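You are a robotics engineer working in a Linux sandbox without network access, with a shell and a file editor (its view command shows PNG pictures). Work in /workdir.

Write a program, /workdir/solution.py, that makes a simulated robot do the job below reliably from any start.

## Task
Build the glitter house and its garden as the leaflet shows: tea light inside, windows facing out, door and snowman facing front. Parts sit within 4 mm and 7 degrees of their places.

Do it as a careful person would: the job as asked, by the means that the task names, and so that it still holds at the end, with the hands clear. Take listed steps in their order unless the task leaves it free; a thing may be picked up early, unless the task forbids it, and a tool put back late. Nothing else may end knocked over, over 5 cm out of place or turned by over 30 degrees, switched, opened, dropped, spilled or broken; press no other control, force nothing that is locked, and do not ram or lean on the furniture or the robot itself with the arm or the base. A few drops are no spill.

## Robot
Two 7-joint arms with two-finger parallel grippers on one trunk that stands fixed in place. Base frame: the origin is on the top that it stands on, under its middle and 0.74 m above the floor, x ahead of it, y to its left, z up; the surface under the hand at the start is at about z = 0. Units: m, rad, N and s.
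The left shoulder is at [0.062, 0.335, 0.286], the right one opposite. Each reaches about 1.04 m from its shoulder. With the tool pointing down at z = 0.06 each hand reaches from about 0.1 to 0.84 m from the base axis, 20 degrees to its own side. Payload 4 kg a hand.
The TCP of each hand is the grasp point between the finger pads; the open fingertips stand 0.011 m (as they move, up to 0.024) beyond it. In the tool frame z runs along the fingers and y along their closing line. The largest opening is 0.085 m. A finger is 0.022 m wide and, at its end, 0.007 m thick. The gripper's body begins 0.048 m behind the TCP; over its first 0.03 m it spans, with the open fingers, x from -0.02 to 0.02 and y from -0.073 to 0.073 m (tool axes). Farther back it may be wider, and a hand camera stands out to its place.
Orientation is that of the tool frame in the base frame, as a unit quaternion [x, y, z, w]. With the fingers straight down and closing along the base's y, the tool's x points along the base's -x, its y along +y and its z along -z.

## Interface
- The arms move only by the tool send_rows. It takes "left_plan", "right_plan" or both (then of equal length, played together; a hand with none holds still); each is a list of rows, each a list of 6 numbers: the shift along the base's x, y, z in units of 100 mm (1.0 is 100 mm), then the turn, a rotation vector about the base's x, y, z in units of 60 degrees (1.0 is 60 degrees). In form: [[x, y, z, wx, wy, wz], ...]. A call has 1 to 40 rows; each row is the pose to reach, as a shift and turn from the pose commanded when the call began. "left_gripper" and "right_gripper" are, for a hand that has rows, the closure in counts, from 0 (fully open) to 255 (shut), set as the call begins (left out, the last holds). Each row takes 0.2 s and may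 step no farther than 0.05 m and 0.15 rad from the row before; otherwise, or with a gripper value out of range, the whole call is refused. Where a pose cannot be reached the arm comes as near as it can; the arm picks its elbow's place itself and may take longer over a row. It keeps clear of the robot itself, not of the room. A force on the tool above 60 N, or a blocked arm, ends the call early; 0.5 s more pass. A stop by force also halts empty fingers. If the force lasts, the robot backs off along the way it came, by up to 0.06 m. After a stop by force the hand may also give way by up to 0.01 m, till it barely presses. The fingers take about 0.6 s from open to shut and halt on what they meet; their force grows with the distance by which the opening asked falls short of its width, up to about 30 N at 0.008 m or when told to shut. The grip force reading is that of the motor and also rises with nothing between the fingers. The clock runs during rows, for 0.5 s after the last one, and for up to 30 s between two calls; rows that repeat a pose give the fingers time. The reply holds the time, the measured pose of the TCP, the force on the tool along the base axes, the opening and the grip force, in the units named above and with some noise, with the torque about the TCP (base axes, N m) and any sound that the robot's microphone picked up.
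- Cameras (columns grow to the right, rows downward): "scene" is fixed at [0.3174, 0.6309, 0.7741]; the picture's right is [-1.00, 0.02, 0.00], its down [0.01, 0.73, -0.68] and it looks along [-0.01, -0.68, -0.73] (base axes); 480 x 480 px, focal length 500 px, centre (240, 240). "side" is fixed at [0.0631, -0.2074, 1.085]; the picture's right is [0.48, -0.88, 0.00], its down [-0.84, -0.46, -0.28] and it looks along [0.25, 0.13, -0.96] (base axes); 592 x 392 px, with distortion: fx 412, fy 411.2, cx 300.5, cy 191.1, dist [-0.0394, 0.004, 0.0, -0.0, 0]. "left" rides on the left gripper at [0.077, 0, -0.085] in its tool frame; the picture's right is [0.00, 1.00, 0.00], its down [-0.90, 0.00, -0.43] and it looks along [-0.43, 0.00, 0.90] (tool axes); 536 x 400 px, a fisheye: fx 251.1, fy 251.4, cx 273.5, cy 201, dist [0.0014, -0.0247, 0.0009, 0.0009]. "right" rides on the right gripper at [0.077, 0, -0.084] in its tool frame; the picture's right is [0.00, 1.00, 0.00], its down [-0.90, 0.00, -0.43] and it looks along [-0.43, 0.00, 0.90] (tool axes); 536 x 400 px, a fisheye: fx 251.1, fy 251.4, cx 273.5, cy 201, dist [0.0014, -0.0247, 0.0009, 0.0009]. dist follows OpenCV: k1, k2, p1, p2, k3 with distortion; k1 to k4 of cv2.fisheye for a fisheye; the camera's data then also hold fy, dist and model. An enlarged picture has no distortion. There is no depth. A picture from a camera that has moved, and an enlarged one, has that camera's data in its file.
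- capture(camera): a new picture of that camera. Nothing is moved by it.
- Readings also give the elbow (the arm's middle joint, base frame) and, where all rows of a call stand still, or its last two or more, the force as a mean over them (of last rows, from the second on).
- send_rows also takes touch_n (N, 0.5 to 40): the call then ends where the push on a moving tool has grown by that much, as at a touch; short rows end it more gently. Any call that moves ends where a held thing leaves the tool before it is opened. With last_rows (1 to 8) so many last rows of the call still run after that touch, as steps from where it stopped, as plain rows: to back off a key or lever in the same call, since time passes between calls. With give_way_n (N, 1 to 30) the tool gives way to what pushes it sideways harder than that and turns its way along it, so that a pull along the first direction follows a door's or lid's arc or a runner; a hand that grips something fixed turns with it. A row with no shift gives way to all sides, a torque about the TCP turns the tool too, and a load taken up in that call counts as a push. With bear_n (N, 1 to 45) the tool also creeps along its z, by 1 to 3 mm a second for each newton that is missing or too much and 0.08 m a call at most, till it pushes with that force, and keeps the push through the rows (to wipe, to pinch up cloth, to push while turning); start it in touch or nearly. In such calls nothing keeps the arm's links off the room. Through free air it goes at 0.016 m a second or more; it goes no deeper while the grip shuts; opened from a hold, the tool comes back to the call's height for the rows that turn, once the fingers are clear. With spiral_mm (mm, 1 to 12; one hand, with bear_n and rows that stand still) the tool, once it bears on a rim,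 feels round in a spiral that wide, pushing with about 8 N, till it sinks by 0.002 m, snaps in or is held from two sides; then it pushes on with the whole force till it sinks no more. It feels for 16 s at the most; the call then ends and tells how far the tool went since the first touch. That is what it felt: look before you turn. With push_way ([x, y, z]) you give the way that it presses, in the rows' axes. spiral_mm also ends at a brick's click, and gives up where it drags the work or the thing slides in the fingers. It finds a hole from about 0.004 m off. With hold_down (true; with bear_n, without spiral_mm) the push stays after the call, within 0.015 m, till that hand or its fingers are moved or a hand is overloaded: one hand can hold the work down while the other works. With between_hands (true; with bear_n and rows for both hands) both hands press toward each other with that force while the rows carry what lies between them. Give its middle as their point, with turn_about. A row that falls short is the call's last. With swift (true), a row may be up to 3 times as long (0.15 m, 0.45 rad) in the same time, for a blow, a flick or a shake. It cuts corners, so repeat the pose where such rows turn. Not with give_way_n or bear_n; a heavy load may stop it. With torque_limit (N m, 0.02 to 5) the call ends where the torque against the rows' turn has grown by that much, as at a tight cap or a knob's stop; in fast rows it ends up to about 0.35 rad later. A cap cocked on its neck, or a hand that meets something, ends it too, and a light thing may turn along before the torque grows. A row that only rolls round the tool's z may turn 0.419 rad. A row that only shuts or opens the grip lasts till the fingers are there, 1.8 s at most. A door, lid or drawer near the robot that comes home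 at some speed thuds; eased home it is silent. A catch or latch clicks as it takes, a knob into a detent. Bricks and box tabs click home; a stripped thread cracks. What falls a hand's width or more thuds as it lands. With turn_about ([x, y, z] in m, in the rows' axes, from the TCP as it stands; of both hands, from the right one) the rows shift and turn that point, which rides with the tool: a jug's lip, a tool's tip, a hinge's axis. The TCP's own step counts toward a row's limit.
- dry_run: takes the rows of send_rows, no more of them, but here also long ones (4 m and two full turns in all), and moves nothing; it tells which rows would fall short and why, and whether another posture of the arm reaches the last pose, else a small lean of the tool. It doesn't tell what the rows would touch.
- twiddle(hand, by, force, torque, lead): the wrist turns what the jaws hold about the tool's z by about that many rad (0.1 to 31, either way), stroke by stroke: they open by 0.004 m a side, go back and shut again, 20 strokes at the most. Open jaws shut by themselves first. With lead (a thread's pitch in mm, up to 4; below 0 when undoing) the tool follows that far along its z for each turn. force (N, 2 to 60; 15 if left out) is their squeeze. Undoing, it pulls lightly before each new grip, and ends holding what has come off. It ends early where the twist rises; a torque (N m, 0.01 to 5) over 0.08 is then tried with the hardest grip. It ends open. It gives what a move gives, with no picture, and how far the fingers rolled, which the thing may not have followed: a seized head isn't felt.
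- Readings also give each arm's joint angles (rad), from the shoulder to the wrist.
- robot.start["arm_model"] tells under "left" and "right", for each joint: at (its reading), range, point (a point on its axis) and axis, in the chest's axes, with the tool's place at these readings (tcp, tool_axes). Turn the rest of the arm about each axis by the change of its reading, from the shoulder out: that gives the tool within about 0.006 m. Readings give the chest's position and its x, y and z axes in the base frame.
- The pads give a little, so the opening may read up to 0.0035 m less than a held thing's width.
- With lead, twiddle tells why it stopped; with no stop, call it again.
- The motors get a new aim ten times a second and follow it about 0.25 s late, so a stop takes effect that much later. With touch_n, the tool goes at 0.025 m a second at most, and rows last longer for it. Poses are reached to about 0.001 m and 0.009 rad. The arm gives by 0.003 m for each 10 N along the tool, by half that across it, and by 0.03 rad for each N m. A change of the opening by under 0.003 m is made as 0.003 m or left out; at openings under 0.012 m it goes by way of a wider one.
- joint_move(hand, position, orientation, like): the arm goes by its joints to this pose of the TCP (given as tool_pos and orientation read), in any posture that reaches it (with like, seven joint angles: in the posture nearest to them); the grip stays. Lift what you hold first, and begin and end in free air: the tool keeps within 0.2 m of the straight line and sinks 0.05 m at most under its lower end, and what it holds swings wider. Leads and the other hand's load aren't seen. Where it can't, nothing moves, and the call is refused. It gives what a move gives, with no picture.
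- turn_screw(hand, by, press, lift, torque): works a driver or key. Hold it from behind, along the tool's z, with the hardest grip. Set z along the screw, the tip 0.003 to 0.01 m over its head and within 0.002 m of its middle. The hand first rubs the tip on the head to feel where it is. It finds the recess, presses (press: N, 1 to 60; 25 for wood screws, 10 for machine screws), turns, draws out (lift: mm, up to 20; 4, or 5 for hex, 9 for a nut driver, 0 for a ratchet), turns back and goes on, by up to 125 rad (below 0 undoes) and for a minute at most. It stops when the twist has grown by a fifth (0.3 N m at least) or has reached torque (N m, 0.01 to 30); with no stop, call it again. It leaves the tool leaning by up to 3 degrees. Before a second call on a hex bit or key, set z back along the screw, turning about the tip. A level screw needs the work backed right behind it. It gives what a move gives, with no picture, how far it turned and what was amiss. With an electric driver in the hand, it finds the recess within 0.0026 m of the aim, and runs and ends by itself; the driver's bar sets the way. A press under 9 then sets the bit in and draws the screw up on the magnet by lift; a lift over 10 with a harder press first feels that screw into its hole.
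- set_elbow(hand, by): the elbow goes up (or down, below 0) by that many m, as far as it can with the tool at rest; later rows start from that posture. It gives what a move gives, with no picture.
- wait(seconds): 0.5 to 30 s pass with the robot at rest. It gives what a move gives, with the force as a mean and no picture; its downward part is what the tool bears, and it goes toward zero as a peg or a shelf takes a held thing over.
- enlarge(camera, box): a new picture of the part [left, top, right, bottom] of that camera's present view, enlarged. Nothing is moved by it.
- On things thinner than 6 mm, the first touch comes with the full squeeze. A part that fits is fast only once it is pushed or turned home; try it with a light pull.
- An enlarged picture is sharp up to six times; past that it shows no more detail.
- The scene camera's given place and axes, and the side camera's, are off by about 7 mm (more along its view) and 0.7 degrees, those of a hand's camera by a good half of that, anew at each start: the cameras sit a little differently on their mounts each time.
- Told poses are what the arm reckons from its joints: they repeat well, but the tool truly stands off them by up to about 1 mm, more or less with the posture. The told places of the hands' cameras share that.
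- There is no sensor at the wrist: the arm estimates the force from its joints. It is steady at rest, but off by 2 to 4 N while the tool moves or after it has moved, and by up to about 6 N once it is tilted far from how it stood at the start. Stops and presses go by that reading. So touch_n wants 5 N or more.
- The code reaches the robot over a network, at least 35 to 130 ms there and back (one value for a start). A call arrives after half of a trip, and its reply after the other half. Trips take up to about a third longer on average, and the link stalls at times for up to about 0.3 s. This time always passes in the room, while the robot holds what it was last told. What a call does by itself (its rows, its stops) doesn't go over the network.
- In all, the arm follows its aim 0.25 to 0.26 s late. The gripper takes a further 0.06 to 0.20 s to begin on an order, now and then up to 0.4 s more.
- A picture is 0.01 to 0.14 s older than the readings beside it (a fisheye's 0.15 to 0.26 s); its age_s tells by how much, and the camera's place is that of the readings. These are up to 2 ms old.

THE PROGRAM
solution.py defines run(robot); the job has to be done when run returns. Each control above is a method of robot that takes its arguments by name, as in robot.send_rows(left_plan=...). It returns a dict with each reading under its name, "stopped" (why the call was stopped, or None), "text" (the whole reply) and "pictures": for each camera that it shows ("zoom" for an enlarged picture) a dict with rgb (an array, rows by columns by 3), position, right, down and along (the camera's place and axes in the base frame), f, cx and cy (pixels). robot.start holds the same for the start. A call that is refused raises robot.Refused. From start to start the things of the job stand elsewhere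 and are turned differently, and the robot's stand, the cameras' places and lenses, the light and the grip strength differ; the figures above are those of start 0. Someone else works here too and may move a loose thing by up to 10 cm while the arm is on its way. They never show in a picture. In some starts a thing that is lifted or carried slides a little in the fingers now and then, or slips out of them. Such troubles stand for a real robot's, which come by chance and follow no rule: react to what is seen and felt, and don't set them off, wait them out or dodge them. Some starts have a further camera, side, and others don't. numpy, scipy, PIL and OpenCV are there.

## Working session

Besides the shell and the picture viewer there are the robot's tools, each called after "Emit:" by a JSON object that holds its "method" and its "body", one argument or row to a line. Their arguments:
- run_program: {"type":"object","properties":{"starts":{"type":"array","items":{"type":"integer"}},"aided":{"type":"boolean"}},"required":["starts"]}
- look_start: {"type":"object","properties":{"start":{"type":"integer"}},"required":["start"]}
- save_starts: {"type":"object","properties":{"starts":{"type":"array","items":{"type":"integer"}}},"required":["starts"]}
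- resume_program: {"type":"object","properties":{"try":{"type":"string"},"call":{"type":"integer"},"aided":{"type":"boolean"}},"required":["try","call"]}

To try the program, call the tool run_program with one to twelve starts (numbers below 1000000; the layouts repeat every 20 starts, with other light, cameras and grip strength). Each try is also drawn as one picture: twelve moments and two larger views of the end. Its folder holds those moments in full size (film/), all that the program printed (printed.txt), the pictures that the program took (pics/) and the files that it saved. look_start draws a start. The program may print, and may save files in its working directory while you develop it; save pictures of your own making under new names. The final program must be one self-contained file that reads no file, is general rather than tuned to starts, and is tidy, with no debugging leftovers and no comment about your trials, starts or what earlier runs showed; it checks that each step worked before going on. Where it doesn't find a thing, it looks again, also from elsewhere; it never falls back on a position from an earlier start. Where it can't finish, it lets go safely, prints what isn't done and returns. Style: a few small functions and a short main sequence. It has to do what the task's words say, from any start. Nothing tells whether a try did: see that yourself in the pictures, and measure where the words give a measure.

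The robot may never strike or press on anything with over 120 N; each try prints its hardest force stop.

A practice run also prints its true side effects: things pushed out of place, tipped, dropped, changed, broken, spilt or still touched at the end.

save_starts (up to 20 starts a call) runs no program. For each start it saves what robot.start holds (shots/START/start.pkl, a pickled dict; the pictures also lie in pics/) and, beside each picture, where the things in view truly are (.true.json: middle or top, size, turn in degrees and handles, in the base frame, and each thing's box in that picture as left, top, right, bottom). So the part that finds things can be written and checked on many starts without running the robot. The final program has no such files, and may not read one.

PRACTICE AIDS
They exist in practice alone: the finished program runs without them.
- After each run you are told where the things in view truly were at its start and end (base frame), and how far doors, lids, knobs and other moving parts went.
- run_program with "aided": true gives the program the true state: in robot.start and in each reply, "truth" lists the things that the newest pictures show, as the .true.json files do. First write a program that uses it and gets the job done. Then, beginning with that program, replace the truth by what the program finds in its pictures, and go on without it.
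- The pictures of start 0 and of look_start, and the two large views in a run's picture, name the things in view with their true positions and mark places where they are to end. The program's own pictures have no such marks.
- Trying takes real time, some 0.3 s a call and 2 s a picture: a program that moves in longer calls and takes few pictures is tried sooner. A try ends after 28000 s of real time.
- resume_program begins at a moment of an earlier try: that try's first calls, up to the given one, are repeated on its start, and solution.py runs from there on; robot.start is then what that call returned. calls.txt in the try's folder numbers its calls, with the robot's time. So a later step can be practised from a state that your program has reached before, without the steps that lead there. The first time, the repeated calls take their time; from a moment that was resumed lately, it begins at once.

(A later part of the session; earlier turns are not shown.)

Emit:
{"method": "run_program", "body": {
  "starts": [98,84,80,81,82,90,97,85,99,96,92,87],
  "aided": true
}}

```text
start 98: the program ran to its end; ended at 1347 s after 722 calls; force stops 0; side effects: none; picture: runs/024_start98/film.png
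truly, at the start (base frame, m): snowy base middle [0.25, 0.081, 0.013], turned -92.0 degrees; battery tea light middle [0.259, 0.237, 0.013], turned -19.0 degrees; door wall middle [0.324, 0.452, 0.066], turned -87.0 degrees; back wall middle [0.38, 0.455, 0.066], turned -87.0 degrees; side wall middle [0.333, 0.34, 0.042], turned -87.0 degrees; side wall middle [0.385, 0.343, 0.042], turned -87.0 degrees; house roof middle [0.444, -0.234, 0.049], turned 92.0 degrees; green tree half middle [0.203, -0.127, 0.057], turned -90.0 degrees; teal tree half middle [0.315, -0.127, 0.057], turned -90.0 degrees; green tree half middle [0.259, -0.127, 0.057], turned -90.0 degrees; teal tree half middle [0.371, -0.127, 0.057], turned -90.0 degrees; picket fence middle [0.213, 0.447, 0.029], turned -87.0 degrees; picket fence middle [0.268, 0.449, 0.029], turned -87.0 degrees; snowman body middle [0.246, -0.348, 0.025], turned 36.0 degrees; snowman head middle [0.162, -0.328, 0.015], turned -5.0 degrees; street lamp middle [0.213, -0.283, 0.053], turned -90.0 degrees
truly, at the end (base frame, m): snowy base middle [0.25, 0.081, 0.013], turned -92.0 degrees; battery tea light middle [0.282, 0.08, 0.04], turned -165.0 degrees; door wall middle [0.244, 0.081, 0.067], turned -92.0 degrees; back wall middle [0.314, 0.079, 0.067], turned 88.0 degrees; side wall middle [0.283, 0.122, 0.043], turned 178.0 degrees; side wall middle [0.28, 0.038, 0.043], turned -2.0 degrees; house roof middle [0.282, 0.08, 0.115], turned -92.0 degrees; green tree half middle [0.293, 0.18, 0.058], turned -92.0 degrees; teal tree half middle [0.293, 0.179, 0.058], turned -2.0 degrees; green tree half middle [0.281, -0.02, 0.058], turned -92.0 degrees; teal tree half middle [0.281, -0.02, 0.058], turned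 -1.0 degrees; picket fence middle [0.178, 0.005, 0.03], turned 88.0 degrees; picket fence middle [0.182, 0.161, 0.03], turned 89.0 degrees; snowman body middle [0.222, 0.153, 0.034], turned 157.0 degrees; snowman head middle [0.222, 0.153, 0.064], turned -94.0 degrees; street lamp middle [0.22, 0.013, 0.054], turned -92.0 degrees

start 84: the program ran to its end; ended at 1272 s after 723 calls; force stops 0; side effects: none; picture: runs/024_start84/film.png
truly, at the start (base frame, m): snowy base middle [0.333, 0.0, 0.013], turned -85.0 degrees; battery tea light middle [0.273, 0.197, 0.037], turned 42.0 degrees; door wall middle [0.37, 0.352, 0.066], turned -89.0 degrees; back wall middle [0.426, 0.353, 0.066], turned -89.0 degrees; side wall middle [0.376, 0.24, 0.042], turned -89.0 degrees; side wall middle [0.428, 0.241, 0.042], turned -89.0 degrees; house roof middle [0.416, -0.409, 0.049], turned 122.0 degrees; green tree half middle [0.267, -0.216, 0.057], turned -93.0 degrees; teal tree half middle [0.379, -0.223, 0.057], turned -93.0 degrees; green tree half middle [0.323, -0.219, 0.057], turned -93.0 degrees; teal tree half middle [0.435, -0.226, 0.057], turned -93.0 degrees; picket fence middle [0.259, 0.349, 0.029], turned -89.0 degrees; picket fence middle [0.314, 0.35, 0.029], turned -89.0 degrees; snowman body middle [0.151, -0.147, 0.025], turned 31.0 degrees; snowman head middle [0.176, -0.201, 0.012], turned -99.0 degrees; street lamp middle [0.269, -0.373, 0.053], turned -93.0 degrees
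truly, at the end (base frame, m): snowy base middle [0.333, 0.0, 0.013], turned -85.0 degrees; battery tea light middle [0.364, 0.002, 0.04], turned 132.0 degrees; door wall middle [0.326, 0.0, 0.067], turned -85.0 degrees; back wall middle [0.399, 0.005, 0.067], turned 95.0 degrees; side wall middle [0.361, 0.045, 0.043], turned -175.0 degrees; side wall middle [0.368, -0.04, 0.043], turned 5.0 degrees; house roof middle [0.364, 0.003, 0.115], turned -85.0 degrees; green tree half middle [0.364, 0.103, 0.058], turned -85.0 degrees; teal tree half middle [0.364, 0.103, 0.058], turned 5.0 degrees; green tree half middle [0.375, -0.097, 0.058], turned -86.0 degrees; teal tree half middle [0.374, -0.097, 0.058], turned 5.0 degrees; picket fence middle [0.269, -0.083, 0.03], turned -85.0 degrees; picket fence middle [0.256, 0.071, 0.03], turned -85.0 degrees; snowman body middle [0.297, 0.069, 0.034], turned 123.0 degrees; snowman head middle [0.297, 0.069, 0.064], turned -85.0 degrees; street lamp middle [0.31, -0.07, 0.054], turned 4.0 degrees
left wall: stopped in row 5 (left hand): the held thing left the tool; the commanded pose is now the measured one

start 80: the program ran to its end; ended at 1254 s after 697 calls; force stops 0; side effects: house light broken; picture: runs/024_start80/film.png
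truly, at the start (base frame, m): snowy base middle [0.369, -0.046, 0.013], turned -99.0 degrees; battery tea light middle [0.305, 0.155, 0.037], turned 0.0 degrees; door wall middle [0.365, 0.303, 0.066], turned -84.0 degrees; back wall middle [0.421, 0.309, 0.066], turned -84.0 degrees; side wall middle [0.381, 0.192, 0.042], turned -84.0 degrees; side wall middle [0.433, 0.198, 0.042], turned -84.0 degrees; house roof middle [0.394, -0.459, 0.049], turned 74.0 degrees; green tree half middle [0.234, -0.289, 0.057], turned -82.0 degrees; teal tree half middle [0.345, -0.274, 0.057], turned -82.0 degrees; green tree half middle [0.29, -0.282, 0.057], turned -82.0 degrees; teal tree half middle [0.401, -0.267, 0.057], turned -82.0 degrees; picket fence middle [0.255, 0.291, 0.029], turned -84.0 degrees; picket fence middle [0.31, 0.297, 0.029], turned -84.0 degrees; snowman body middle [0.125, -0.416, 0.025], turned 94.0 degrees; snowman head middle [0.143, -0.38, 0.012], turned 93.0 degrees; street lamp middle [0.265, -0.442, 0.053], turned -82.0 degrees
truly, at the end (base frame, m): snowy base middle [0.369, -0.046, 0.013], turned -99.0 degrees; battery tea light middle [0.401, -0.053, 0.04], turned 10.0 degrees; door wall middle [0.364, -0.045, 0.067], turned -99.0 degrees; back wall middle [0.435, -0.057, 0.067], turned 81.0 degrees; side wall middle [0.408, -0.01, 0.043], turned 171.0 degrees; side wall middle [0.394, -0.094, 0.043], turned -9.0 degrees; house roof middle [0.4, -0.051, 0.115], turned -99.0 degrees; green tree half middle [0.425, 0.046, 0.058], turned -99.0 degrees; teal tree half middle [0.425, 0.046, 0.058], turned -9.0 degrees; green tree half middle [0.387, -0.151, 0.058], turned -99.0 degrees; teal tree half middle [0.386, -0.151, 0.058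], turned -9.0 degrees; picket fence middle [0.288, -0.111, 0.03], turned -99.0 degrees; picket fence middle [0.313, 0.042, 0.03], turned 80.0 degrees; snowman body middle [0.352, 0.03, 0.034], turned -28.0 degrees; snowman head middle [0.353, 0.03, 0.064], turned -99.0 degrees; street lamp middle [0.331, -0.109, 0.054], turned 81.0 degrees

start 81: the program ran to its end; ended at 1156 s after 657 calls; force stops 0; side effects: none; picture: runs/024_start81/film.png
truly, at the start (base frame, m): snowy base middle [0.318, -0.05, 0.013], turned -80.0 degrees; battery tea light middle [0.241, 0.166, 0.037], turned 134.0 degrees; door wall middle [0.324, 0.295, 0.066], turned -90.0 degrees; back wall middle [0.38, 0.295, 0.066], turned -90.0 degrees; side wall middle [0.328, 0.183, 0.042], turned -90.0 degrees; side wall middle [0.38, 0.183, 0.042], turned -90.0 degrees; house roof middle [0.373, -0.46, 0.049], turned 58.0 degrees; green tree half middle [0.193, -0.271, 0.057], turned -91.0 degrees; teal tree half middle [0.305, -0.274, 0.057], turned -91.0 degrees; green tree half middle [0.249, -0.272, 0.057], turned -91.0 degrees; teal tree half middle [0.361, -0.275, 0.057], turned -91.0 degrees; picket fence middle [0.213, 0.295, 0.029], turned -90.0 degrees; picket fence middle [0.268, 0.295, 0.029], turned -90.0 degrees; snowman body middle [0.064, -0.448, 0.025], turned -97.0 degrees; snowman head middle [0.428, -0.383, 0.012], turned 94.0 degrees; street lamp middle [0.2, -0.427, 0.053], turned -91.0 degrees
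truly, at the end (base frame, m): snowy base middle [0.318, -0.051, 0.013], turned -80.0 degrees; battery tea light middle [0.349, -0.045, 0.04], turned -150.0 degrees; door wall middle [0.312, -0.051, 0.067], turned -80.0 degrees; back wall middle [0.383, -0.039, 0.067], turned 100.0 degrees; side wall middle [0.341, -0.003, 0.043], turned -170.0 degrees; side wall middle [0.356, -0.087, 0.043], turned 10.0 degrees; house roof middle [0.35, -0.045, 0.115], turned -80.0 degrees; green tree half middle [0.34, 0.055, 0.058], turned -80.0 degrees; teal tree half middle [0.34, 0.055, 0.058], turned 10.0 degrees; green tree half middle [0.368, -0.143, 0.058], turned -81.0 degrees; teal tree half middle [0.368, -0.143, 0.058], turned 10.0 degrees; picket fence middle [0.262, -0.139, 0.03], turned -80.0 degrees; picket fence middle [0.235, 0.014, 0.03], turned -80.0 degrees; snowman body middle [0.275, 0.015, 0.034], turned 116.0 degrees; snowman head middle [0.275, 0.016, 0.064], turned -84.0 degrees; street lamp middle [0.302, -0.122, 0.054], turned -82.0 degrees

start 82: the program ran to its end; ended at 1207 s after 684 calls; force stops 0; side effects: none; picture: runs/024_start82/film.png
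truly, at the start (base frame, m): snowy base middle [0.327, 0.003, 0.013], turned -79.0 degrees; battery tea light middle [0.231, 0.228, 0.037], turned 44.0 degrees; door wall middle [0.378, 0.347, 0.066], turned -98.0 degrees; back wall middle [0.433, 0.339, 0.066], turned -98.0 degrees; side wall middle [0.366, 0.235, 0.042], turned -98.0 degrees; side wall middle [0.417, 0.228, 0.042], turned -98.0 degrees; house roof middle [0.391, -0.422, 0.049], turned 148.0 degrees; green tree half middle [0.24, -0.23, 0.057], turned -90.0 degrees; teal tree half middle [0.352, -0.231, 0.057], turned -90.0 degrees; green tree half middle [0.296, -0.23, 0.057], turned -90.0 degrees; teal tree half middle [0.408, -0.231, 0.057], turned -90.0 degrees; picket fence middle [0.268, 0.363, 0.029], turned -98.0 degrees; picket fence middle [0.323, 0.355, 0.029], turned -98.0 degrees; snowman body middle [0.523, -0.25, 0.025], turned 102.0 degrees; snowman head middle [0.512, -0.312, 0.012], turned -81.0 degrees; street lamp middle [0.249, -0.386, 0.053], turned -90.0 degrees
truly, at the end (base frame, m): snowy base middle [0.327, 0.003, 0.013], turned -79.0 degrees; battery tea light middle [0.359, 0.009, 0.04], turned 11.0 degrees; door wall middle [0.322, 0.002, 0.067], turned -79.0 degrees; back wall middle [0.39, 0.016, 0.067], turned 101.0 degrees; side wall middle [0.35, 0.051, 0.043], turned -169.0 degrees; side wall middle [0.367, -0.032, 0.043], turned 11.0 degrees; house roof middle [0.359, 0.01, 0.115], turned -79.0 degrees; green tree half middle [0.347, 0.109, 0.058], turned -79.0 degrees; teal tree half middle [0.347, 0.109, 0.058], turned 11.0 degrees; green tree half middle [0.38, -0.088, 0.058], turned -79.0 degrees; teal tree half middle [0.38, -0.088, 0.058], turned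 11.0 degrees; picket fence middle [0.274, -0.087, 0.03], turned -79.0 degrees; picket fence middle [0.244, 0.066, 0.03], turned -79.0 degrees; snowman body middle [0.284, 0.068, 0.034], turned 0.0 degrees; snowman head middle [0.284, 0.067, 0.064], turned -79.0 degrees; street lamp middle [0.313, -0.069, 0.054], turned -79.0 degrees
snowman head: it has shifted too far in the hand

start 90: the program ran to its end; ended at 1278 s after 759 calls; force stops 0; side effects: none; picture: runs/024_start90/film.png
truly, at the start (base frame, m): snowy base middle [0.32, -0.021, 0.013], turned -89.0 degrees; battery tea light middle [0.305, 0.159, 0.019], turned 4.0 degrees; door wall middle [0.373, 0.354, 0.066], turned -85.0 degrees; back wall middle [0.428, 0.359, 0.066], turned -85.0 degrees; side wall middle [0.386, 0.242, 0.042], turned -85.0 degrees; side wall middle [0.438, 0.247, 0.042], turned -85.0 degrees; house roof middle [0.419, -0.406, 0.049], turned -101.0 degrees; green tree half middle [0.253, -0.227, 0.057], turned -90.0 degrees; teal tree half middle [0.365, -0.227, 0.057], turned -90.0 degrees; green tree half middle [0.309, -0.227, 0.057], turned -90.0 degrees; teal tree half middle [0.421, -0.227, 0.057], turned -90.0 degrees; picket fence middle [0.262, 0.344, 0.029], turned -85.0 degrees; picket fence middle [0.317, 0.349, 0.029], turned -85.0 degrees; snowman body middle [0.176, -0.41, 0.025], turned 115.0 degrees; snowman head middle [0.491, -0.281, 0.012], turned -98.0 degrees; street lamp middle [0.263, -0.383, 0.053], turned -90.0 degrees
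truly, at the end (base frame, m): snowy base middle [0.32, -0.021, 0.013], turned -89.0 degrees; battery tea light middle [0.352, -0.021, 0.04], turned -5.0 degrees; door wall middle [0.314, -0.021, 0.067], turned -89.0 degrees; back wall middle [0.386, -0.021, 0.067], turned 91.0 degrees; side wall middle [0.351, 0.022, 0.043], turned -179.0 degrees; side wall middle [0.352, -0.064, 0.043], turned 1.0 degrees; house roof middle [0.352, -0.021, 0.115], turned -90.0 degrees; green tree half middle [0.359, 0.079, 0.058], turned -89.0 degrees; teal tree half middle [0.359, 0.079, 0.058], turned 1.0 degrees; green tree half middle [0.355, -0.121, 0.058], turned -89.0 degrees; teal tree half middle [0.356, -0.121, 0.058], turned 1.0 degrees; picket fence middle [0.251, -0.101, 0.03], turned -89.0 degrees; picket fence middle [0.25, 0.055, 0.03], turned -89.0 degrees; snowman body middle [0.29, 0.051, 0.034], turned -84.0 degrees; snowman head middle [0.29, 0.05, 0.064], turned -89.0 degrees; street lamp middle [0.293, -0.09, 0.054], turned 0.0 degrees
snowman head: it has shifted too far in the hand
snowman head: it has shifted too far in the hand
snowman head: it has shifted too far in the hand
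snowman head: it has shifted too far in the hand

start 97: the program ran to its end; ended at 1248 s after 686 calls; force stops 0; side effects: none; picture: runs/024_start97/film.png
truly, at the start (base frame, m): snowy base middle [0.276, 0.033, 0.013], turned -94.0 degrees; battery tea light middle [0.184, 0.213, 0.019], turned 171.0 degrees; door wall middle [0.325, 0.384, 0.066], turned -98.0 degrees; back wall middle [0.38, 0.376, 0.066], turned -98.0 degrees; side wall middle [0.313, 0.273, 0.042], turned -98.0 degrees; side wall middle [0.364, 0.265, 0.042], turned -98.0 degrees; house roof middle [0.453, -0.245, 0.049], turned 163.0 degrees; green tree half middle [0.202, -0.179, 0.057], turned -90.0 degrees; teal tree half middle [0.314, -0.179, 0.057], turned -90.0 degrees; green tree half middle [0.258, -0.179, 0.057], turned -90.0 degrees; teal tree half middle [0.37, -0.178, 0.057], turned -90.0 degrees; picket fence middle [0.215, 0.4, 0.029], turned -98.0 degrees; picket fence middle [0.269, 0.392, 0.029], turned -98.0 degrees; snowman body middle [0.165, -0.409, 0.025], turned 136.0 degrees; snowman head middle [0.314, -0.385, 0.015], turned -85.0 degrees; street lamp middle [0.212, -0.335, 0.053], turned -90.0 degrees
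truly, at the end (base frame, m): snowy base middle [0.276, 0.033, 0.013], turned -94.0 degrees; battery tea light middle [0.308, 0.031, 0.04], turned 34.0 degrees; door wall middle [0.27, 0.033, 0.067], turned -94.0 degrees; back wall middle [0.341, 0.028, 0.067], turned 86.0 degrees; side wall middle [0.311, 0.073, 0.043], turned 176.0 degrees; side wall middle [0.305, -0.012, 0.043], turned -4.0 degrees; house roof middle [0.309, 0.03, 0.115], turned -94.0 degrees; green tree half middle [0.324, 0.129, 0.058], turned -94.0 degrees; teal tree half middle [0.323, 0.13, 0.058], turned -4.0 degrees; green tree half middle [0.303, -0.069, 0.058], turned -94.0 degrees; teal tree half middle [0.303, -0.069, 0.058], turned -5.0 degrees; picket fence middle [0.201, -0.04, 0.03], turned 86.0 degrees; picket fence middle [0.212, 0.115, 0.03], turned -94.0 degrees; snowman body middle [0.251, 0.107, 0.034], turned -109.0 degrees; snowman head middle [0.252, 0.107, 0.064], turned -96.0 degrees; street lamp middle [0.244, -0.033, 0.054], turned -95.0 degrees

start 85: the program ran to its end; ended at 1163 s after 664 calls; force stops 0; side effects: none; picture: runs/024_start85/film.png
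truly, at the start (base frame, m): snowy base middle [0.353, 0.016, 0.013], turned -99.0 degrees; battery tea light middle [0.283, 0.233, 0.037], turned 90.0 degrees; door wall middle [0.374, 0.345, 0.066], turned -90.0 degrees; back wall middle [0.43, 0.345, 0.066], turned -90.0 degrees; side wall middle [0.378, 0.233, 0.042], turned -90.0 degrees; side wall middle [0.43, 0.233, 0.042], turned -90.0 degrees; house roof middle [0.429, -0.421, 0.049], turned -56.0 degrees; green tree half middle [0.253, -0.227, 0.057], turned -90.0 degrees; teal tree half middle [0.365, -0.227, 0.057], turned -90.0 degrees; green tree half middle [0.309, -0.227, 0.057], turned -90.0 degrees; teal tree half middle [0.421, -0.227, 0.057], turned -90.0 degrees; picket fence middle [0.263, 0.345, 0.029], turned -90.0 degrees; picket fence middle [0.318, 0.345, 0.029], turned -90.0 degrees; snowman body middle [0.479, -0.235, 0.015], turned -84.0 degrees; snowman head middle [0.182, -0.188, 0.015], turned -5.0 degrees; street lamp middle [0.263, -0.383, 0.053], turned -90.0 degrees
truly, at the end (base frame, m): snowy base middle [0.353, 0.016, 0.013], turned -99.0 degrees; battery tea light middle [0.384, 0.011, 0.04], turned 141.0 degrees; door wall middle [0.347, 0.016, 0.067], turned -99.0 degrees; back wall middle [0.416, 0.006, 0.067], turned 81.0 degrees; side wall middle [0.391, 0.053, 0.043], turned 171.0 degrees; side wall middle [0.378, -0.031, 0.043], turned -9.0 degrees; house roof middle [0.384, 0.011, 0.115], turned -99.0 degrees; green tree half middle [0.408, 0.108, 0.058], turned -99.0 degrees; teal tree half middle [0.407, 0.108, 0.058], turned -9.0 degrees; green tree half middle [0.371, -0.088, 0.058], turned -99.0 degrees; teal tree half middle [0.371, -0.088, 0.058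], turned -9.0 degrees; picket fence middle [0.272, -0.05, 0.03], turned -99.0 degrees; picket fence middle [0.296, 0.104, 0.03], turned -99.0 degrees; snowman body middle [0.334, 0.091, 0.034], turned -150.0 degrees; snowman head middle [0.335, 0.091, 0.064], turned -98.0 degrees; street lamp middle [0.315, -0.047, 0.054], turned -10.0 degrees

start 99: the program ran to its end; ended at 1196 s after 690 calls; force stops 0; side effects: none; picture: runs/024_start99/film.png
truly, at the start (base frame, m): snowy base middle [0.255, -0.006, 0.013], turned -100.0 degrees; battery tea light middle [0.166, 0.198, 0.037], turned -161.0 degrees; door wall middle [0.274, 0.345, 0.066], turned -90.0 degrees; back wall middle [0.33, 0.345, 0.066], turned -90.0 degrees; side wall middle [0.278, 0.233, 0.042], turned -90.0 degrees; side wall middle [0.33, 0.233, 0.042], turned -90.0 degrees; house roof middle [0.272, -0.433, 0.051], turned -172.0 degrees; green tree half middle [0.154, -0.226, 0.057], turned -87.0 degrees; teal tree half middle [0.266, -0.221, 0.057], turned -87.0 degrees; green tree half middle [0.21, -0.223, 0.057], turned -87.0 degrees; teal tree half middle [0.322, -0.218, 0.057], turned -87.0 degrees; picket fence middle [0.163, 0.345, 0.029], turned -90.0 degrees; picket fence middle [0.218, 0.345, 0.029], turned -90.0 degrees; snowman body middle [0.1, 0.046, 0.025], turned 114.0 degrees; snowman head middle [0.167, -0.443, 0.015], turned -7.0 degrees; street lamp middle [0.171, -0.381, 0.053], turned -87.0 degrees
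truly, at the end (base frame, m): snowy base middle [0.255, -0.006, 0.013], turned -100.0 degrees; battery tea light middle [0.288, -0.011, 0.04], turned 74.0 degrees; door wall middle [0.25, -0.005, 0.067], turned -100.0 degrees; back wall middle [0.32, -0.018, 0.067], turned 80.0 degrees; side wall middle [0.294, 0.03, 0.043], turned 170.0 degrees; side wall middle [0.279, -0.053, 0.043], turned -10.0 degrees; house roof middle [0.287, -0.012, 0.115], turned -100.0 degrees; green tree half middle [0.312, 0.085, 0.058], turned -100.0 degrees; teal tree half middle [0.312, 0.085, 0.058], turned -10.0 degrees; green tree half middle [0.272, -0.11, 0.058], turned -100.0 degrees; teal tree half middle [0.271, -0.11, 0.058], turned -10.0 degrees; picket fence middle [0.173, -0.071, 0.03], turned -100.0 degrees; picket fence middle [0.2, 0.083, 0.03], turned -100.0 degrees; snowman body middle [0.239, 0.07, 0.034], turned -91.0 degrees; snowman head middle [0.239, 0.071, 0.064], turned -100.0 degrees; street lamp middle [0.216, -0.068, 0.054], turned -99.0 degrees

start 96: the program ran to its end; ended at 2964 s after 1672 calls; force stops 0; side effects: none; picture: runs/024_start96/film.png
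truly, at the start (base frame, m): snowy base middle [0.251, 0.078, 0.013], turned -93.0 degrees; battery tea light middle [0.155, 0.3, 0.037], turned -134.0 degrees; door wall middle [0.274, 0.445, 0.066], turned -90.0 degrees; back wall middle [0.33, 0.445, 0.066], turned -90.0 degrees; side wall middle [0.278, 0.333, 0.042], turned -90.0 degrees; side wall middle [0.33, 0.333, 0.042], turned -90.0 degrees; house roof middle [0.351, -0.276, 0.049], turned -32.0 degrees; green tree half middle [0.153, -0.127, 0.057], turned -90.0 degrees; teal tree half middle [0.265, -0.127, 0.057], turned -90.0 degrees; green tree half middle [0.209, -0.127, 0.057], turned -90.0 degrees; teal tree half middle [0.321, -0.127, 0.057], turned -90.0 degrees; picket fence middle [0.163, 0.445, 0.029], turned -90.0 degrees; picket fence middle [0.218, 0.445, 0.029], turned -90.0 degrees; snowman body middle [0.033, -0.251, 0.025], turned -125.0 degrees; snowman head middle [0.249, -0.348, 0.015], turned 20.0 degrees; street lamp middle [0.163, -0.283, 0.053], turned -90.0 degrees
truly, at the end (base frame, m): snowy base middle [0.251, 0.078, 0.013], turned -93.0 degrees; battery tea light middle [0.283, 0.077, 0.04], turned -150.0 degrees; door wall middle [0.245, 0.079, 0.067], turned -93.0 degrees; back wall middle [0.316, 0.075, 0.067], turned 87.0 degrees; side wall middle [0.285, 0.119, 0.043], turned 177.0 degrees; side wall middle [0.281, 0.034, 0.043], turned -3.0 degrees; house roof middle [0.283, 0.077, 0.115], turned -93.0 degrees; green tree half middle [0.296, 0.176, 0.058], turned -93.0 degrees; teal tree half middle [0.296, 0.176, 0.058], turned -3.0 degrees; green tree half middle [0.28, -0.023, 0.058], turned -93.0 degrees; teal tree half middle [0.28, -0.023, 0.058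], turned -3.0 degrees; picket fence middle [0.163, 0.445, 0.029], turned -90.0 degrees; picket fence middle [0.185, 0.159, 0.03], turned 87.0 degrees; snowman body middle [0.225, 0.152, 0.034], turned -178.0 degrees; snowman head middle [0.225, 0.151, 0.064], turned -95.0 degrees; street lamp middle [0.219, 0.012, 0.054], turned 88.0 degrees
right fence: the right fence is nowhere to be seen
right fence: the right fence is nowhere to be seen
right fence: the right fence is nowhere to be seen
right fence: the right fence is nowhere to be seen
right fence: the right fence is nowhere to be seen
right fence: the right fence is nowhere to be seen
right fence: the right fence is nowhere to be seen
right fence: the right fence is nowhere to be seen
right fence: the right fence is nowhere to be seen
right fence: the right fence is nowhere to be seen
right fence: the right fence is nowhere to be seen
Stopped, as the right fence does not get to its place. Not in place: right fence.

start 92: the program ran to its end; ended at 1159 s after 668 calls; force stops 0; side effects: house light broken; picture: runs/024_start92/film.png
truly, at the start (base frame, m): snowy base middle [0.332, -0.004, 0.013], turned -104.0 degrees; battery tea light middle [0.271, 0.197, 0.037], turned 27.0 degrees; door wall middle [0.374, 0.345, 0.066], turned -90.0 degrees; back wall middle [0.43, 0.345, 0.066], turned -90.0 degrees; side wall middle [0.378, 0.233, 0.042], turned -90.0 degrees; side wall middle [0.43, 0.233, 0.042], turned -90.0 degrees; house roof middle [0.43, -0.344, 0.059], turned 136.0 degrees; green tree half middle [0.253, -0.227, 0.057], turned -90.0 degrees; teal tree half middle [0.365, -0.227, 0.057], turned -90.0 degrees; green tree half middle [0.309, -0.227, 0.057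], turned -90.0 degrees; teal tree half middle [0.421, -0.227, 0.057], turned -90.0 degrees; picket fence middle [0.263, 0.345, 0.029], turned -90.0 degrees; picket fence middle [0.318, 0.345, 0.029], turned -90.0 degrees; snowman body middle [0.138, -0.342, 0.025], turned -10.0 degrees; snowman head middle [0.236, -0.313, 0.033], turned 88.0 degrees; street lamp middle [0.263, -0.383, 0.053], turned -90.0 degrees
truly, at the end (base frame, m): snowy base middle [0.332, -0.004, 0.013], turned -103.0 degrees; battery tea light middle [0.365, -0.012, 0.04], turned 70.0 degrees; door wall middle [0.327, -0.003, 0.067], turned -103.0 degrees; back wall middle [0.397, -0.019, 0.067], turned 77.0 degrees; side wall middle [0.374, 0.03, 0.043], turned 167.0 degrees; side wall middle [0.354, -0.052, 0.043], turned -13.0 degrees; house roof middle [0.364, -0.011, 0.115], turned -103.0 degrees; green tree half middle [0.395, 0.084, 0.058], turned -104.0 degrees; teal tree half middle [0.394, 0.084, 0.058], turned -13.0 degrees; green tree half middle [0.342, -0.109, 0.058], turned -104.0 degrees; teal tree half middle [0.342, -0.109, 0.058], turned -14.0 degrees; picket fence middle [0.246, -0.063, 0.03], turned 77.0 degrees; picket fence middle [0.282, 0.088, 0.03], turned -104.0 degrees; snowman body middle [0.32, 0.073, 0.034], turned 142.0 degrees; snowman head middle [0.32, 0.074, 0.064], turned -103.0 degrees; street lamp middle [0.289, -0.063, 0.054], turned -15.0 degrees

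start 87: the program ran to its end; ended at 866 s after 494 calls; force stops 0; side effects: none; picture: runs/024_start87/film.png
truly, at the start (base frame, m): snowy base middle [0.309, 0.018, 0.013], turned -90.0 degrees; battery tea light middle [0.258, 0.213, 0.037], turned 19.0 degrees; door wall middle [0.367, 0.351, 0.066], turned -86.0 degrees; back wall middle [0.423, 0.355, 0.066], turned -86.0 degrees; side wall middle [0.378, 0.24, 0.042], turned -86.0 degrees; side wall middle [0.43, 0.243, 0.042], turned -86.0 degrees; house roof middle [0.404, -0.351, 0.059], turned -152.0 degrees; green tree half middle [0.253, -0.227, 0.057], turned -90.0 degrees; teal tree half middle [0.365, -0.227, 0.057], turned -90.0 degrees; green tree half middle [0.309, -0.227, 0.057], turned -90.0 degrees; teal tree half middle [0.421, -0.227, 0.057], turned -90.0 degrees; picket fence middle [0.256, 0.344, 0.029], turned -86.0 degrees; picket fence middle [0.311, 0.348, 0.029], turned -86.0 degrees; snowman body middle [0.285, -0.443, 0.025], turned 152.0 degrees; snowman head middle [0.178, -0.4, 0.015], turned 128.0 degrees; street lamp middle [0.263, -0.383, 0.053], turned -90.0 degrees
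truly, at the end (base frame, m): snowy base middle [0.309, 0.018, 0.013], turned -90.0 degrees; battery tea light middle [0.341, 0.017, 0.04], turned -139.0 degrees; door wall middle [0.303, 0.017, 0.067], turned -90.0 degrees; back wall middle [0.375, 0.017, 0.067], turned 90.0 degrees; side wall middle [0.341, 0.06, 0.043], turned 180.0 degrees; side wall middle [0.341, -0.025, 0.043], turned 0.0 degrees; house roof middle [0.342, 0.017, 0.115], turned -90.0 degrees; green tree half middle [0.35, 0.117, 0.058], turned -90.0 degrees; teal tree half middle [0.349, 0.117, 0.058], turned 0.0 degrees; green tree half middle [0.343, -0.083, 0.058], turned -91.0 degrees; teal tree half middle [0.342, -0.082, 0.058], turned 0.0 degrees; picket fence middle [0.256, 0.344, 0.029], turned -86.0 degrees; picket fence middle [0.311, 0.348, 0.029], turned -86.0 degrees; snowman body middle [0.228, -0.433, 0.015], turned 52.0 degrees; snowman head middle [0.178, -0.4, 0.015], turned 128.0 degrees; street lamp middle [0.281, -0.05, 0.054], turned 0.0 degrees
Stopped, as there is no way to grip the snowman body. Not in place: snowman body, snowman head, left fence, right fence.
```

```bash
cd /workdir; cat dev/lg.sh; for s in 80 92; do echo == $s; grep -n "" runs/024_start$s/log.txt | sed -n '/choose tea light/,/install tea light DONE/p' | cut -c1-210; done
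```

```text
# dev/lg.sh RUN from-pattern count : compact log excerpt
grep -m1 -A${3:-20} -- "$2" runs/$1/log.txt | sed -e 's/, /,/g' -e 's/-0\.0\b/0/g' -e 's/\b0\.0\b/0/g' -e 's/send_rows //' -e 's/measure //' -e 's/  */ /g' -e 's/; the commanded pose.*//' -e 's/stopped in row/row/' | cut -c1-${4:-230}
== 80
34: 100  212.9 choose tea light left on base lean 16/15 grip [0.0, -0.0, 22.0]
35: 103  221.7 #13 check tea light 0.82 d[0.3, 0.7, -0.1, -1.0, 0.5, -0.0] true[0.7, -0.4, 1.5] y0.0/161 t0/0.7
36: 106  226.2   send_rows left gap 34.3 F [-0.7, 1.1, 1.0] z 51.1  
37: 107  227.7 pick tea light
38: 110  231.1 #14 check base 0.89 d[-0.7, -0.3, 0.0, 0.0, 0.0, -0.2] true[-0.3, -0.5, 0.1] y-99.0/-100 t0/0.0
39: 115  236.4 #15 measure base 0.94 true[-0.4, -0.3, -0.2] | tea light 0.64 d[1.1, -2.0, 0.1, -3.9, -1.3, 0.0] true[0.2, -0.6, 0.2] y9.0/170 t0/4.1 seat[1.9, -2.6, 36.0, -3.9, -1.6]
40: 118  239.7 #16 measure base 0.92 true[-0.3, -0.4, -0.6] | tea light 0.65 d[-0.5, -0.7, 0.6, -1.7, 1.5, -0.0] true[0.8, -1.3, -0.4] y9.0/171 t4/2.4 seat[-0.9, -0.8, 11.2, -1.7, 1.8]
41: 119  247.3   send_rows left gap 34.0 F [0.6, 3.0, 5.1] z 55.4  
42: 120  248.6   send_rows left gap 34.0 F [0.6, 2.9, 5.1] z 55.4  
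43: 122  248.6 #17 measure base 0.94 true[-0.4, -0.5, -0.6] | tea light 0.71 d[-0.9, 1.3, -0.9, 3.1, 2.1, 0.0] true[-0.3, -1.1, 0.7] y9.0/170 t6/3.8 seat[-2.0, 0.8, 1.0, 3.0, 2.1]
44: 122  248.6 lower 11->-0.3
45: 126  253.6 #18 measure base 0.95 true[-0.4, -0.3, -0.6] | tea light 0.71 d[1.0, 1.1, -1.7, -1.7, -0.8, 0.0] true[-0.4, -0.5, 1.3] y10.0/170 t0/1.9 seat[-1.2, 1.9, -0.5, 1.3, 1.3]
46: 126  253.6 place tea light
47: 126  253.6 install tea light DONE
== 92
29:  83  180.7 choose tea light left on base lean 14/15 grip [0.0, 0.0, 22.0]
30:  86  190.8 #10 check tea light 0.88 d[-2.4, 2.0, -0.1, 0.4, -0.0, -0.0] true[41.8, 37.3, 1.5] y26.0/-95 t0/1.2
31:  89  195.6   send_rows left gap 0.0 F [-0.9, 1.1, 0.5] z 51.3  
32:  91  199.3 pick RAISED Lost tea light
33:  97  209.9 spot #11 tea light 0.48 [330.1, 254.6, 18.0, -4.1, 2.0, 8.8]
34: 100  214.8 fit_closely #12 examine tea light 0.88 1v True col 0.83 [331.9, 256.9, 16.8, -1.6, 0.9, 8.8] true[-0.1, -2.5, 1.7] y28.0/9 t0/1.8
35: 104  223.9 fit_closely #13 examine tea light 0.83 2v True col 0.78 [331.6, 256.1, 17.3, -1.2, 0.6, 8.8] true[0.2, -1.6, 1.2] y28.0/9 t0/1.3
36: 104  223.9 find_again tea light
37: 107  227.6 choose tea light left on base lean 16/15 grip [0.0, 0.0, 22.0]
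38: 110  235.8 #14 check tea light 0.74 d[-0.1, -0.0, 0.0, 0.6, -0.9, 0.0] true[0.6, -1.3, 1.2] y28.0/9 t0/0.6
39: 113  240.5   send_rows left gap 33.8 F [-1.4, 0.9, 0.9] z 51.8  
40: 114  242.0 pick tea light
41: 117  246.6 #15 check base 0.69 d[-0.3, 0.6, 0.0, 0.0, 0.0, 0.0] true[-0.2, -0.5, 0.1] y-104.0/-104 t0/0.0
42: 122  251.8 #16 measure base 0.95 true[-0.0, -0.9, -0.4] | tea light 0.63 d[0.6, 1.9, 0.1, 3.7, -0.9, 0.0] true[0.5, -1.1, 0.4] y66.0/46 t0/3.9 seat[0.4, 2.2, 34.6, 3.8, -0.9]
43: 125  254.7 #17 measure base 0.94 true[0.2, -0.9, -0.5] | tea light 0.61 d[0.5, 0.4, 0.7, 1.2, -2.4, -0.0] true[1.1, -1.3, -0.8] y65.0/46 t4/2.7 seat[0.7, 0.4, 11.6, 1.3, -2.4]
44: 126  262.2   SHORT [1.1 0.7 3.2] 0.2 [ 17.  42. -26. 108.  -3.  31. -79.] 28
45: 126  262.2   send_rows left gap 33.8 F [-1.3, 2.9, 6.8] z 56.3  
46: 127  263.6   send_rows left gap 33.8 F [-1.3, 2.8, 6.8] z 56.3  
47: 129  263.6 #18 measure base 0.94 true[0.2, -1.1, -0.8] | tea light 0.72 d[0.0, -1.1, -1.1, -3.2, 1.2, -0.0] true[0.8, -1.3, 0.1] y65.0/46 t6/3.4 seat[1.1, -1.4, 1.6, -3.1, 1.3]
48: 129  263.6 lower 11->-0.3
49: 133  268.6 #19 measure base 0.95 true[-0.0, -0.9, -0.8] | tea light 0.67 d[-0.9, 0.8, -2.0, 5.0, -0.9, -0.0] true[1.0, -0.8, 1.1] y70.0/46 t0/1.9 seat[0.1, -0.4, -0.5, 1.9, 0.4]
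50: 133  268.6 place tea light
51: 133  268.6 install tea light DONE
```

```bash
cd /workdir; grep -n -i -E "sound|hear|crack|thud|click" runs/024_start{80,92}/log.txt | cut -c1-240 | head -20; ls runs/024_start80 | head -20
```

```text
calls.txt
film
film.png
log.txt
pics
printed.txt
snaps.pkl
solution.py
```

```bash
cd /workdir; for r in runs/02[1-4]_*; do l=$(grep -B3 -m1 " pick tea light" $r/log.txt | grep "gap" | tail -1 | sed 's/.*gap/gap/'); g=$(grep -m1 "choose tea light" $r/log.txt | sed 's/.*choose tea light//' | cut -c1-60); t=$(grep "measure.*| tea light" $r/log.txt | sed 's/.* t\([0-9.]*\)\/.*/\1/' | tr '\n' ' '); f=$(sed -n '/ pick tea light/,/place tea light/p' $r/log.txt | grep "send_rows" | sed 's/.*F //' | tail -1); echo "${r#runs/} $l |$g | tilts $t | $f"; done | sed -e 's/, /,/g' -e 's/_start/ /' | cut -c1-190; sed -n 108,116p runs/024_start80/calls.txt | cut -c1-300
```

```text
021 21  | | tilts  | 
022 21 gap 36.8 F [-0.6,-2.3,3.5] z 49.8   | right on base lean 1/0 grip [0.0,0.0,20.0] | tilts 0 1 1 0  | [-2.3,-2.1,2.0] z 53.2  
022 22 gap 36.9 F [0.8,1.3,-1.2] z 48.6   | right on base lean 1/0 grip [0.0,-0.0,20.0] | tilts 0 1 1 0  | [1.3,0.0,-0.9] z 51.9  
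022 25 gap 36.5 F [-0.7,-1.4,1.3] z 51.0   | left on base lean 14/15 grip [0.0,-0.0,22.0] | tilts 0 2 1 0  | [1.1,0.0,2.4] z 54.6  
022 28 gap 37.2 F [2.1,0.9,2.7] z 51.5   | left on base lean 29/30 grip [-0.0,0.0,24.0] | tilts 0 0 1 0  | [0.9,1.0,0.2] z 54.9  
022 30 gap 36.7 F [0.3,1.5,0.0] z 30.6   | left on base lean 46/45 grip [1.0,4.0,24.0] | tilts 0 1 0 0  | [1.8,-1.0,2.7] z 53.4  
022 34 gap 36.9 F [-2.0,-2.6,-0.3] z 48.8   | right on base lean 1/0 grip [-0.0,0.0,20.0] | tilts 0 1 1 0  | [-3.4,-2.4,4.6] z 52.3  
022 36 gap 37.2 F [1.4,-1.1,0.3] z 50.7   | right on base lean 15/15 grip [0.0,0.0,22.0] | tilts 0 1 1 0  | [0.7,0.6,0.2] z 54.9  
022 37 gap 36.4 F [-3.4,-2.5,0.1] z 31.0   | left on base lean 46/45 grip [1.0,4.0,24.0] | tilts 1 1 1 0  | [0.2,1.1,3.9] z 55.0  
022 38  | NONE | tilts  | 
022 39 gap 36.7 F [0.2,0.1,0.3] z 48.6   | right on base lean 1/0 grip [0.0,0.0,20.0] | tilts 0 2 1 0  | [-0.5,0.5,3.0] z 52.6  
023 39 gap 37.2 F [1.6,0.8,2.1] z 48.4   | right on base lean 1/0 grip [-0.0,0.0,20.0] | tilts 0 2 2 0  | [0.6,-0.5,3.8] z 52.0  
023 60 gap 36.0 F [0.3,-0.1,2.3] z 50.9   | left on base lean 14/15 grip [0.0,0.0,22.0] | tilts 0 5 20 0 3 2 0  | [-1.6,1.8,4.0] z 52.4  
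023 63 gap 36.7 F [1.6,-2.7,-0.3] z 50.6   | left on base lean 14/15 grip [0.0,0.0,22.0] | tilts 0 3 2 0  | [1.0,-0.7,0.2] z 54.5  
023 64 gap 36.7 F [0.7,-1.1,1.5] z 50.7   | left on base lean 15/15 grip [0.0,-0.0,22.0] | tilts 1 1 0 0  | [0.1,-1.6,2.0] z 53.7  
023 66 gap 36.9 F [-0.1,0.5,0.0] z 48.9   | right on base lean 1/0 grip [-0.0,0.0,20.0] | tilts 0 1 1 0  | [1.6,-0.6,2.2] z 52.4  
023 67 gap 36.7 F [1.0,0.0,3.5] z 50.3   | left on base lean 14/15 grip [0.0,0.0,22.0] | tilts 0 0 1 0  | [1.1,-0.9,3.2] z 53.2  
023 69 gap 37.3 F [-0.6,-0.4,0.2] z 48.2   | right on base lean 1/0 grip [0.0,0.0,20.0] | tilts 0 2 1 0  | [-0.3,-1.2,2.2] z 52.2  
023 71 gap 37.2 F [-0.1,1.6,5.0] z 51.9   | left on base lean 30/30 grip [0.0,0.0,24.0] | tilts 0 3 2 0  | [-1.2,0.5,1.4] z 55.1  
023 72 gap 37.2 F [3.3,0.6,0.5] z 51.0   | left on base lean 15/15 grip [0.0,0.0,22.0] | tilts 0 1 1 0  | [0.6,-0.1,2.6] z 54.1  
023 73 gap 36.8 F [2.0,2.8,-1.9] z 49.2   | right on base lean 1/0 grip [0.0,0.0,20.0] | tilts 0 1 1 0  | [-1.0,0.6,1.0] z 52.5  
023 75 gap 36.8 F [-0.5,3.1,0.1] z 51.4   | left on base lean 14/15 grip [-0.0,0.0,22.0] | tilts 0 1 1 0  | [-1.0,1.9,2.0] z 54.5  
023 78 gap 36.3 F [0.9,2.2,0.5] z 38.1   | | tilts  | [1.2,0.5,0.9] z 329.4  ['heard: thud']
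024 80 gap 34.3 F [-0.7,1.1,1.0] z 51.1   | left on base lean 16/15 grip [0.0,-0.0,22.0] | tilts 0 4 6 0  | [0.6,2.9,5.1] z 55.4  
024 81 gap 36.5 F [0.3,0.3,-0.1] z 51.4   | left on base lean 15/15 grip [0.0,0.0,22.0] | tilts 1 3 2 0  | [1.4,0.2,1.4] z 56.0  
024 82 gap 36.7 F [-0.1,0.1,1.3] z 48.6   | right on base lean 1/0 grip [0.0,0.0,20.0] | tilts 0 1 0 0  | [0.3,-0.4,1.8] z 51.7  
024 84 gap 37.3 F [-0.7,1.3,0.7] z 49.6   | left on base lean 14/15 grip [0.0,0.0,22.0] | tilts 0 2 1 0  | [-1.4,1.3,1.2] z 53.4  
024 85 gap 36.8 F [-1.6,0.8,0.6] z 50.2   | left on base lean 15/15 grip [-0.0,0.0,22.0] | tilts 1 1 0 0  | [0.4,1.4,-0.1] z 53.2  
024 87 gap 37.2 F [0.8,-0.9,0.9] z 48.4   | right on base lean 1/0 grip [0.0,0.0,20.0] | tilts 1 0 0 0  | [0.8,-0.9,1.1] z 51.8  
024 90 gap 36.3 F [1.1,-1.3,0.9] z 30.0   | left on base lean 47/45 grip [1.0,4.0,24.0] | tilts 0 2 1 0  | [-1.4,-0.7,0.1] z 54.5  
024 92 gap 33.8 F [-1.4,0.9,0.9] z 51.8   | left on base lean 14/15 grip [0.0,0.0,22.0] | tilts 0 4 6 0  | [-1.3,2.8,6.8] z 56.3  
024 96 gap 36.9 F [1.1,-0.2,3.8] z 50.1   | right on base lean 14/15 grip [0.0,-0.0,22.0] | tilts 0 0 1 0  | [0.8,-0.3,1.3] z 53.4  
024 97 gap 36.4 F [-1.1,1.1,2.5] z 30.2   | right on base lean 46/45 grip [0.0,4.0,24.0] | tilts 1 1 0 0  | [-0.7,0.0,5.7] z 54.5  
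024 98 gap 36.5 F [-2.7,1.5,2.5] z 38.6   | left on table lean 22/22 grip [-1.0,2.0,-0.0] | tilts 1 2 3 0  | [-2.4,0.5,2.6] z 56.8  
024 99 gap 37.2 F [1.9,-0.4,-0.8] z 48.9   | right on base lean 1/0 grip [0.0,-0.0,20.0] | tilts 0 0 1 0  | [1.2,0.6,-2.3] z 52.5  
108 227.9 s dry_run
109 231.1 s send_rows
110 231.1 s enlarge
111 232.7 s send_rows
112 233.5 s dry_run
113 236.4 s send_rows
114 236.5 s enlarge
115 236.6 s enlarge
116 239.7 s send_rows
```

```bash
cd /workdir; for r in runs/024_* runs/023_start{60,63,78}; do echo -n "${r#runs/}: "; grep -B2 " pick [a-z]" $r/log.txt | grep -v RAISED | awk '/gap/{for(i=1;i<=NF;i++) if($i=="gap") g=$(i+1)} / pick /{printf "%s%s=%s ", substr($4,1,2), substr($5,1,2), g}'; echo; done | cut -c1-220; grep -o "gripper_force[^,]*" -r runs/024_start80/*.txt | head -3
```

```text
024_start80: teli=34.3 bawa=2.9 dowa=3.2 lewa=2.9 riwa=2.9 ro=19.6 legr=2.9 rigr=2.9 lete=3.2 rite=3.2 stla=19.6 snbo=29.3 snhe=14.9 snhe=14.9 lefe=2.9 rife=3.2 
024_start81: teli=36.5 bawa=2.7 dowa=2.7 lewa=2.7 riwa=2.7 ro=19.8 legr=2.7 rigr=2.7 lete=2.7 rite=3.0 stla=19.8 snbo=29.6 snhe=14.8 snhe=14.8 lefe=2.7 rife=2.7 
024_start82: teli=36.7 bawa=2.9 dowa=2.9 lewa=2.9 riwa=2.9 ro=19.7 legr=2.9 rigr=2.9 lete=2.9 rite=2.9 stla=19.7 snbo=29.5 snhe=14.9 snhe=14.9 lefe=3.1 rife=2.9 
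024_start84: teli=37.3 bawa=2.9 dowa=3.2 lewa=3.2 lewa=2.9 riwa=3.2 ro=19.6 legr=3.2 rigr=3.2 lete=3.2 rite=3.2 stla=19.6 snbo=29.5 snhe=14.8 lefe=2.9 rife=3.2 
024_start85: teli=36.8 bawa=2.9 dowa=2.9 lewa=2.9 riwa=3.2 ro=19.6 legr=3.2 rigr=3.2 lete=2.9 rite=2.9 stla=19.6 snbo=29.6 snbo=29.6 snhe=14.8 lefe=2.9 rife=3.2 
024_start87: teli=37.2 bawa=2.7 dowa=2.7 lewa=2.7 riwa=2.7 ro=19.5 legr=2.7 rigr=3.3 lete=2.7 rite=2.7 stla=19.5 
024_start90: teli=36.3 bawa=2.8 dowa=3.2 lewa=2.8 riwa=2.8 ro=19.6 legr=2.8 rigr=3.2 lete=2.8 rite=2.8 stla=19.6 snbo=29.7 snhe=23.7 snhe=14.7 lefe=2.8 rife=2.8 
024_start92: teli=33.8 bawa=2.7 dowa=3.0 lewa=2.7 riwa=2.7 ro=19.8 legr=2.7 rigr=2.7 lete=2.7 rite=2.7 stla=19.8 snbo=29.6 snhe=14.8 lefe=2.7 rife=3.0 
024_start96: teli=36.9 bawa=2.9 dowa=3.1 lewa=2.9 riwa=2.9 ro=19.5 legr=2.9 rigr=3.1 lete=2.9 rite=2.9 stla=19.2 snbo=29.9 snhe=14.8 lefe=2.9 lefe=2.9 
024_start97: teli=36.4 bawa=2.9 dowa=2.9 lewa=3.2 riwa=2.9 ro=19.6 legr=2.9 rigr=2.9 lete=2.9 rite=2.9 stla=19.6 snbo=30.0 snhe=14.9 lefe=2.9 lefe=3.2 rife=2.9 
024_start98: teli=36.5 teli=36.5 teli=35.7 bawa=2.7 dowa=2.7 lewa=2.7 riwa=2.7 ro=19.8 legr=2.7 rigr=2.7 lete=2.7 rite=2.7 stla=19.4 snbo=29.6 snhe=14.8 lefe=2.7 rife=2.7 
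024_start99: teli=37.2 bawa=2.9 dowa=2.9 lewa=2.9 riwa=2.9 ro=19.6 legr=2.9 rigr=2.9 lete=2.9 rite=2.9 stla=19.6 snbo=29.6 snhe=14.8 lefe=2.9 rife=2.9 rife=2.9 
023_start60: teli=36.0 teli=36.0 bawa=3.1 dowa=3.1 lewa=2.9 riwa=3.1 
023_start63: teli=36.7 bawa=2.7 dowa=2.7 lewa=2.7 riwa=2.7 ro=19.5 legr=2.7 rigr=3.2 lete=3.2 rite=2.7 stla=19.5 snbo=29.6 snhe=14.7 lefe=2.7 rife=3.2 
023_start78: teli=36.3 
```

```bash
cd /workdir/dev; cat snap.py | head -60; ls ../runs/024_start80/pics | sed -n '1,3p;30,44p'
```

```text
from draw import *
import pickle,glob,functools
class R: start=pickle.load(open('/workdir/shots/0/start.pkl','rb'))
CELL=S.Cell(R)
SHAPES={t.name:t.shape for t in [CELL.base,*CELL.racks,*CELL.parts,CELL.table]}
SHAPES.update({'leaflet':S.leaflet_shape(),'tray':S.Shape([(S.UNKNOWN,S.box((-141,141),(-123,123),(0,70)))],10),'room wall':S.Shape([(S.CREAM,S.box((0,50),(-900,900),(0,700)))])})
@functools.lru_cache(20)
def snaps(run): return pickle.load(open(glob.glob(f'/workdir/runs/{run}/snaps.pkl')[0],'rb'))
class Snap:
    def __init__(s,run,k):
        d=s.d=snaps(run)[k]; s.label=d['label']; s.views=[]; arms={h:S.Arm(R,h) for h in('left','right')}
        for q in d['views']:
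            for a,(T,g,e) in zip(arms.values(),q['state']): a.T,a.gap,a.elbow=T,g,e
            v=S.View.__new__(S.View); v.raw=cv2.imdecode(q['jpg'],1); v.f,v.centre=q['f'],q['centre']
            if 'axes' in q: v.told=arms[q['side']].T; v.mount=S.inv(v.told)@q['told']@S.frame((0,0,0),q['axes']); v.local=q['T']@S.frame((0,0,0),q['axes'])@S.inv(v.mount)
            else: v.told,v.mount,v.local=q['told'],q['mount'],q['local']
            v.size=np.array(v.raw.shape[1::-1])
            v.arm=arms[q['side']]; v.arm.white=q['white']; v.robot_parts=[p for a in arms.values() for p in a.parts()]+S.trunk(); v.state=q['state']; s.views.append(v)
        s.arms=arms; s.by={n:S.Thing(n,SHAPES[n],T) for n,T,c in d['things']}
        for p in CELL.parts:
            if p.name in s.by: s.by[p.name].rests,s.by[p.name].freedom,s.by[p.name].round=p.rests,p.freedom,p.round
        for n,T,c in d['things']:
            if c in s.by: s.by[n].put(T,s.by[c])
        s.scene=list(s.by.values()); s.free=[(s.by[n],sp) for n,sp in d['free']]; s.loose=[([s.views[i] for i in g],sp) for g,sp in d['loose']]; s.windows=d['windows']
    def refine(s): return S.refine(s.views,s.free,s.scene,s.windows,s.loose)
    def show(s,size=760,things=None,crop=None,plain=False): return [overlay(v,[] if plain else things or [t for t,_ in s.free],s.scene,size,crop=crop) for v in s.views]
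def zoom(v,things,scene,point,r,size=500,gamma=0.75):
    c=v.project(np.array(point,float)); k=size/(2*r*v.scale(np.array(point)))
    M=np.array([[-k,0,size/2+k*c[0]],[0,-k,size/2+k*c[1]]]); im=cv2.warpAffine((255*(v.raw/255.)**gamma).astype(np.uint8),M,(size,size),flags=cv2.INTER_CUBIC)
    for t in things:
        for q in S.visible_edges(v,t,scene,4000)[1]: cv2.circle(im,tuple(np.round((M@np.r_[q,1])*16).astype(int).tolist()),20,(0,255,255),-1,cv2.LINE_AA,4)
    return im
if __name__=='__main__':
    ims=[]
    for a in sys.argv[2:]:
        run,k=(sys.argv[1],a) if ':' not in a else a.split(':')
        s=Snap(run,int(k)); print(s.label,np.round(s.refine(),2)); ims+=s.show(760 if len(sys.argv)<4 else 500)
    sheet(ims,2 if len(ims)<3 else 4 if len(ims)>6 or len(ims)==4 else 3)
000_left.json
000_left.png
000_right.json
043_zoom.png
046_zoom.json
046_zoom.png
050_zoom.json
050_zoom.png
053_zoom.json
053_zoom.png
057_zoom.json
057_zoom.png
060_zoom.json
060_zoom.png
064_zoom.json
064_zoom.png
068_zoom.json
068_zoom.png
```

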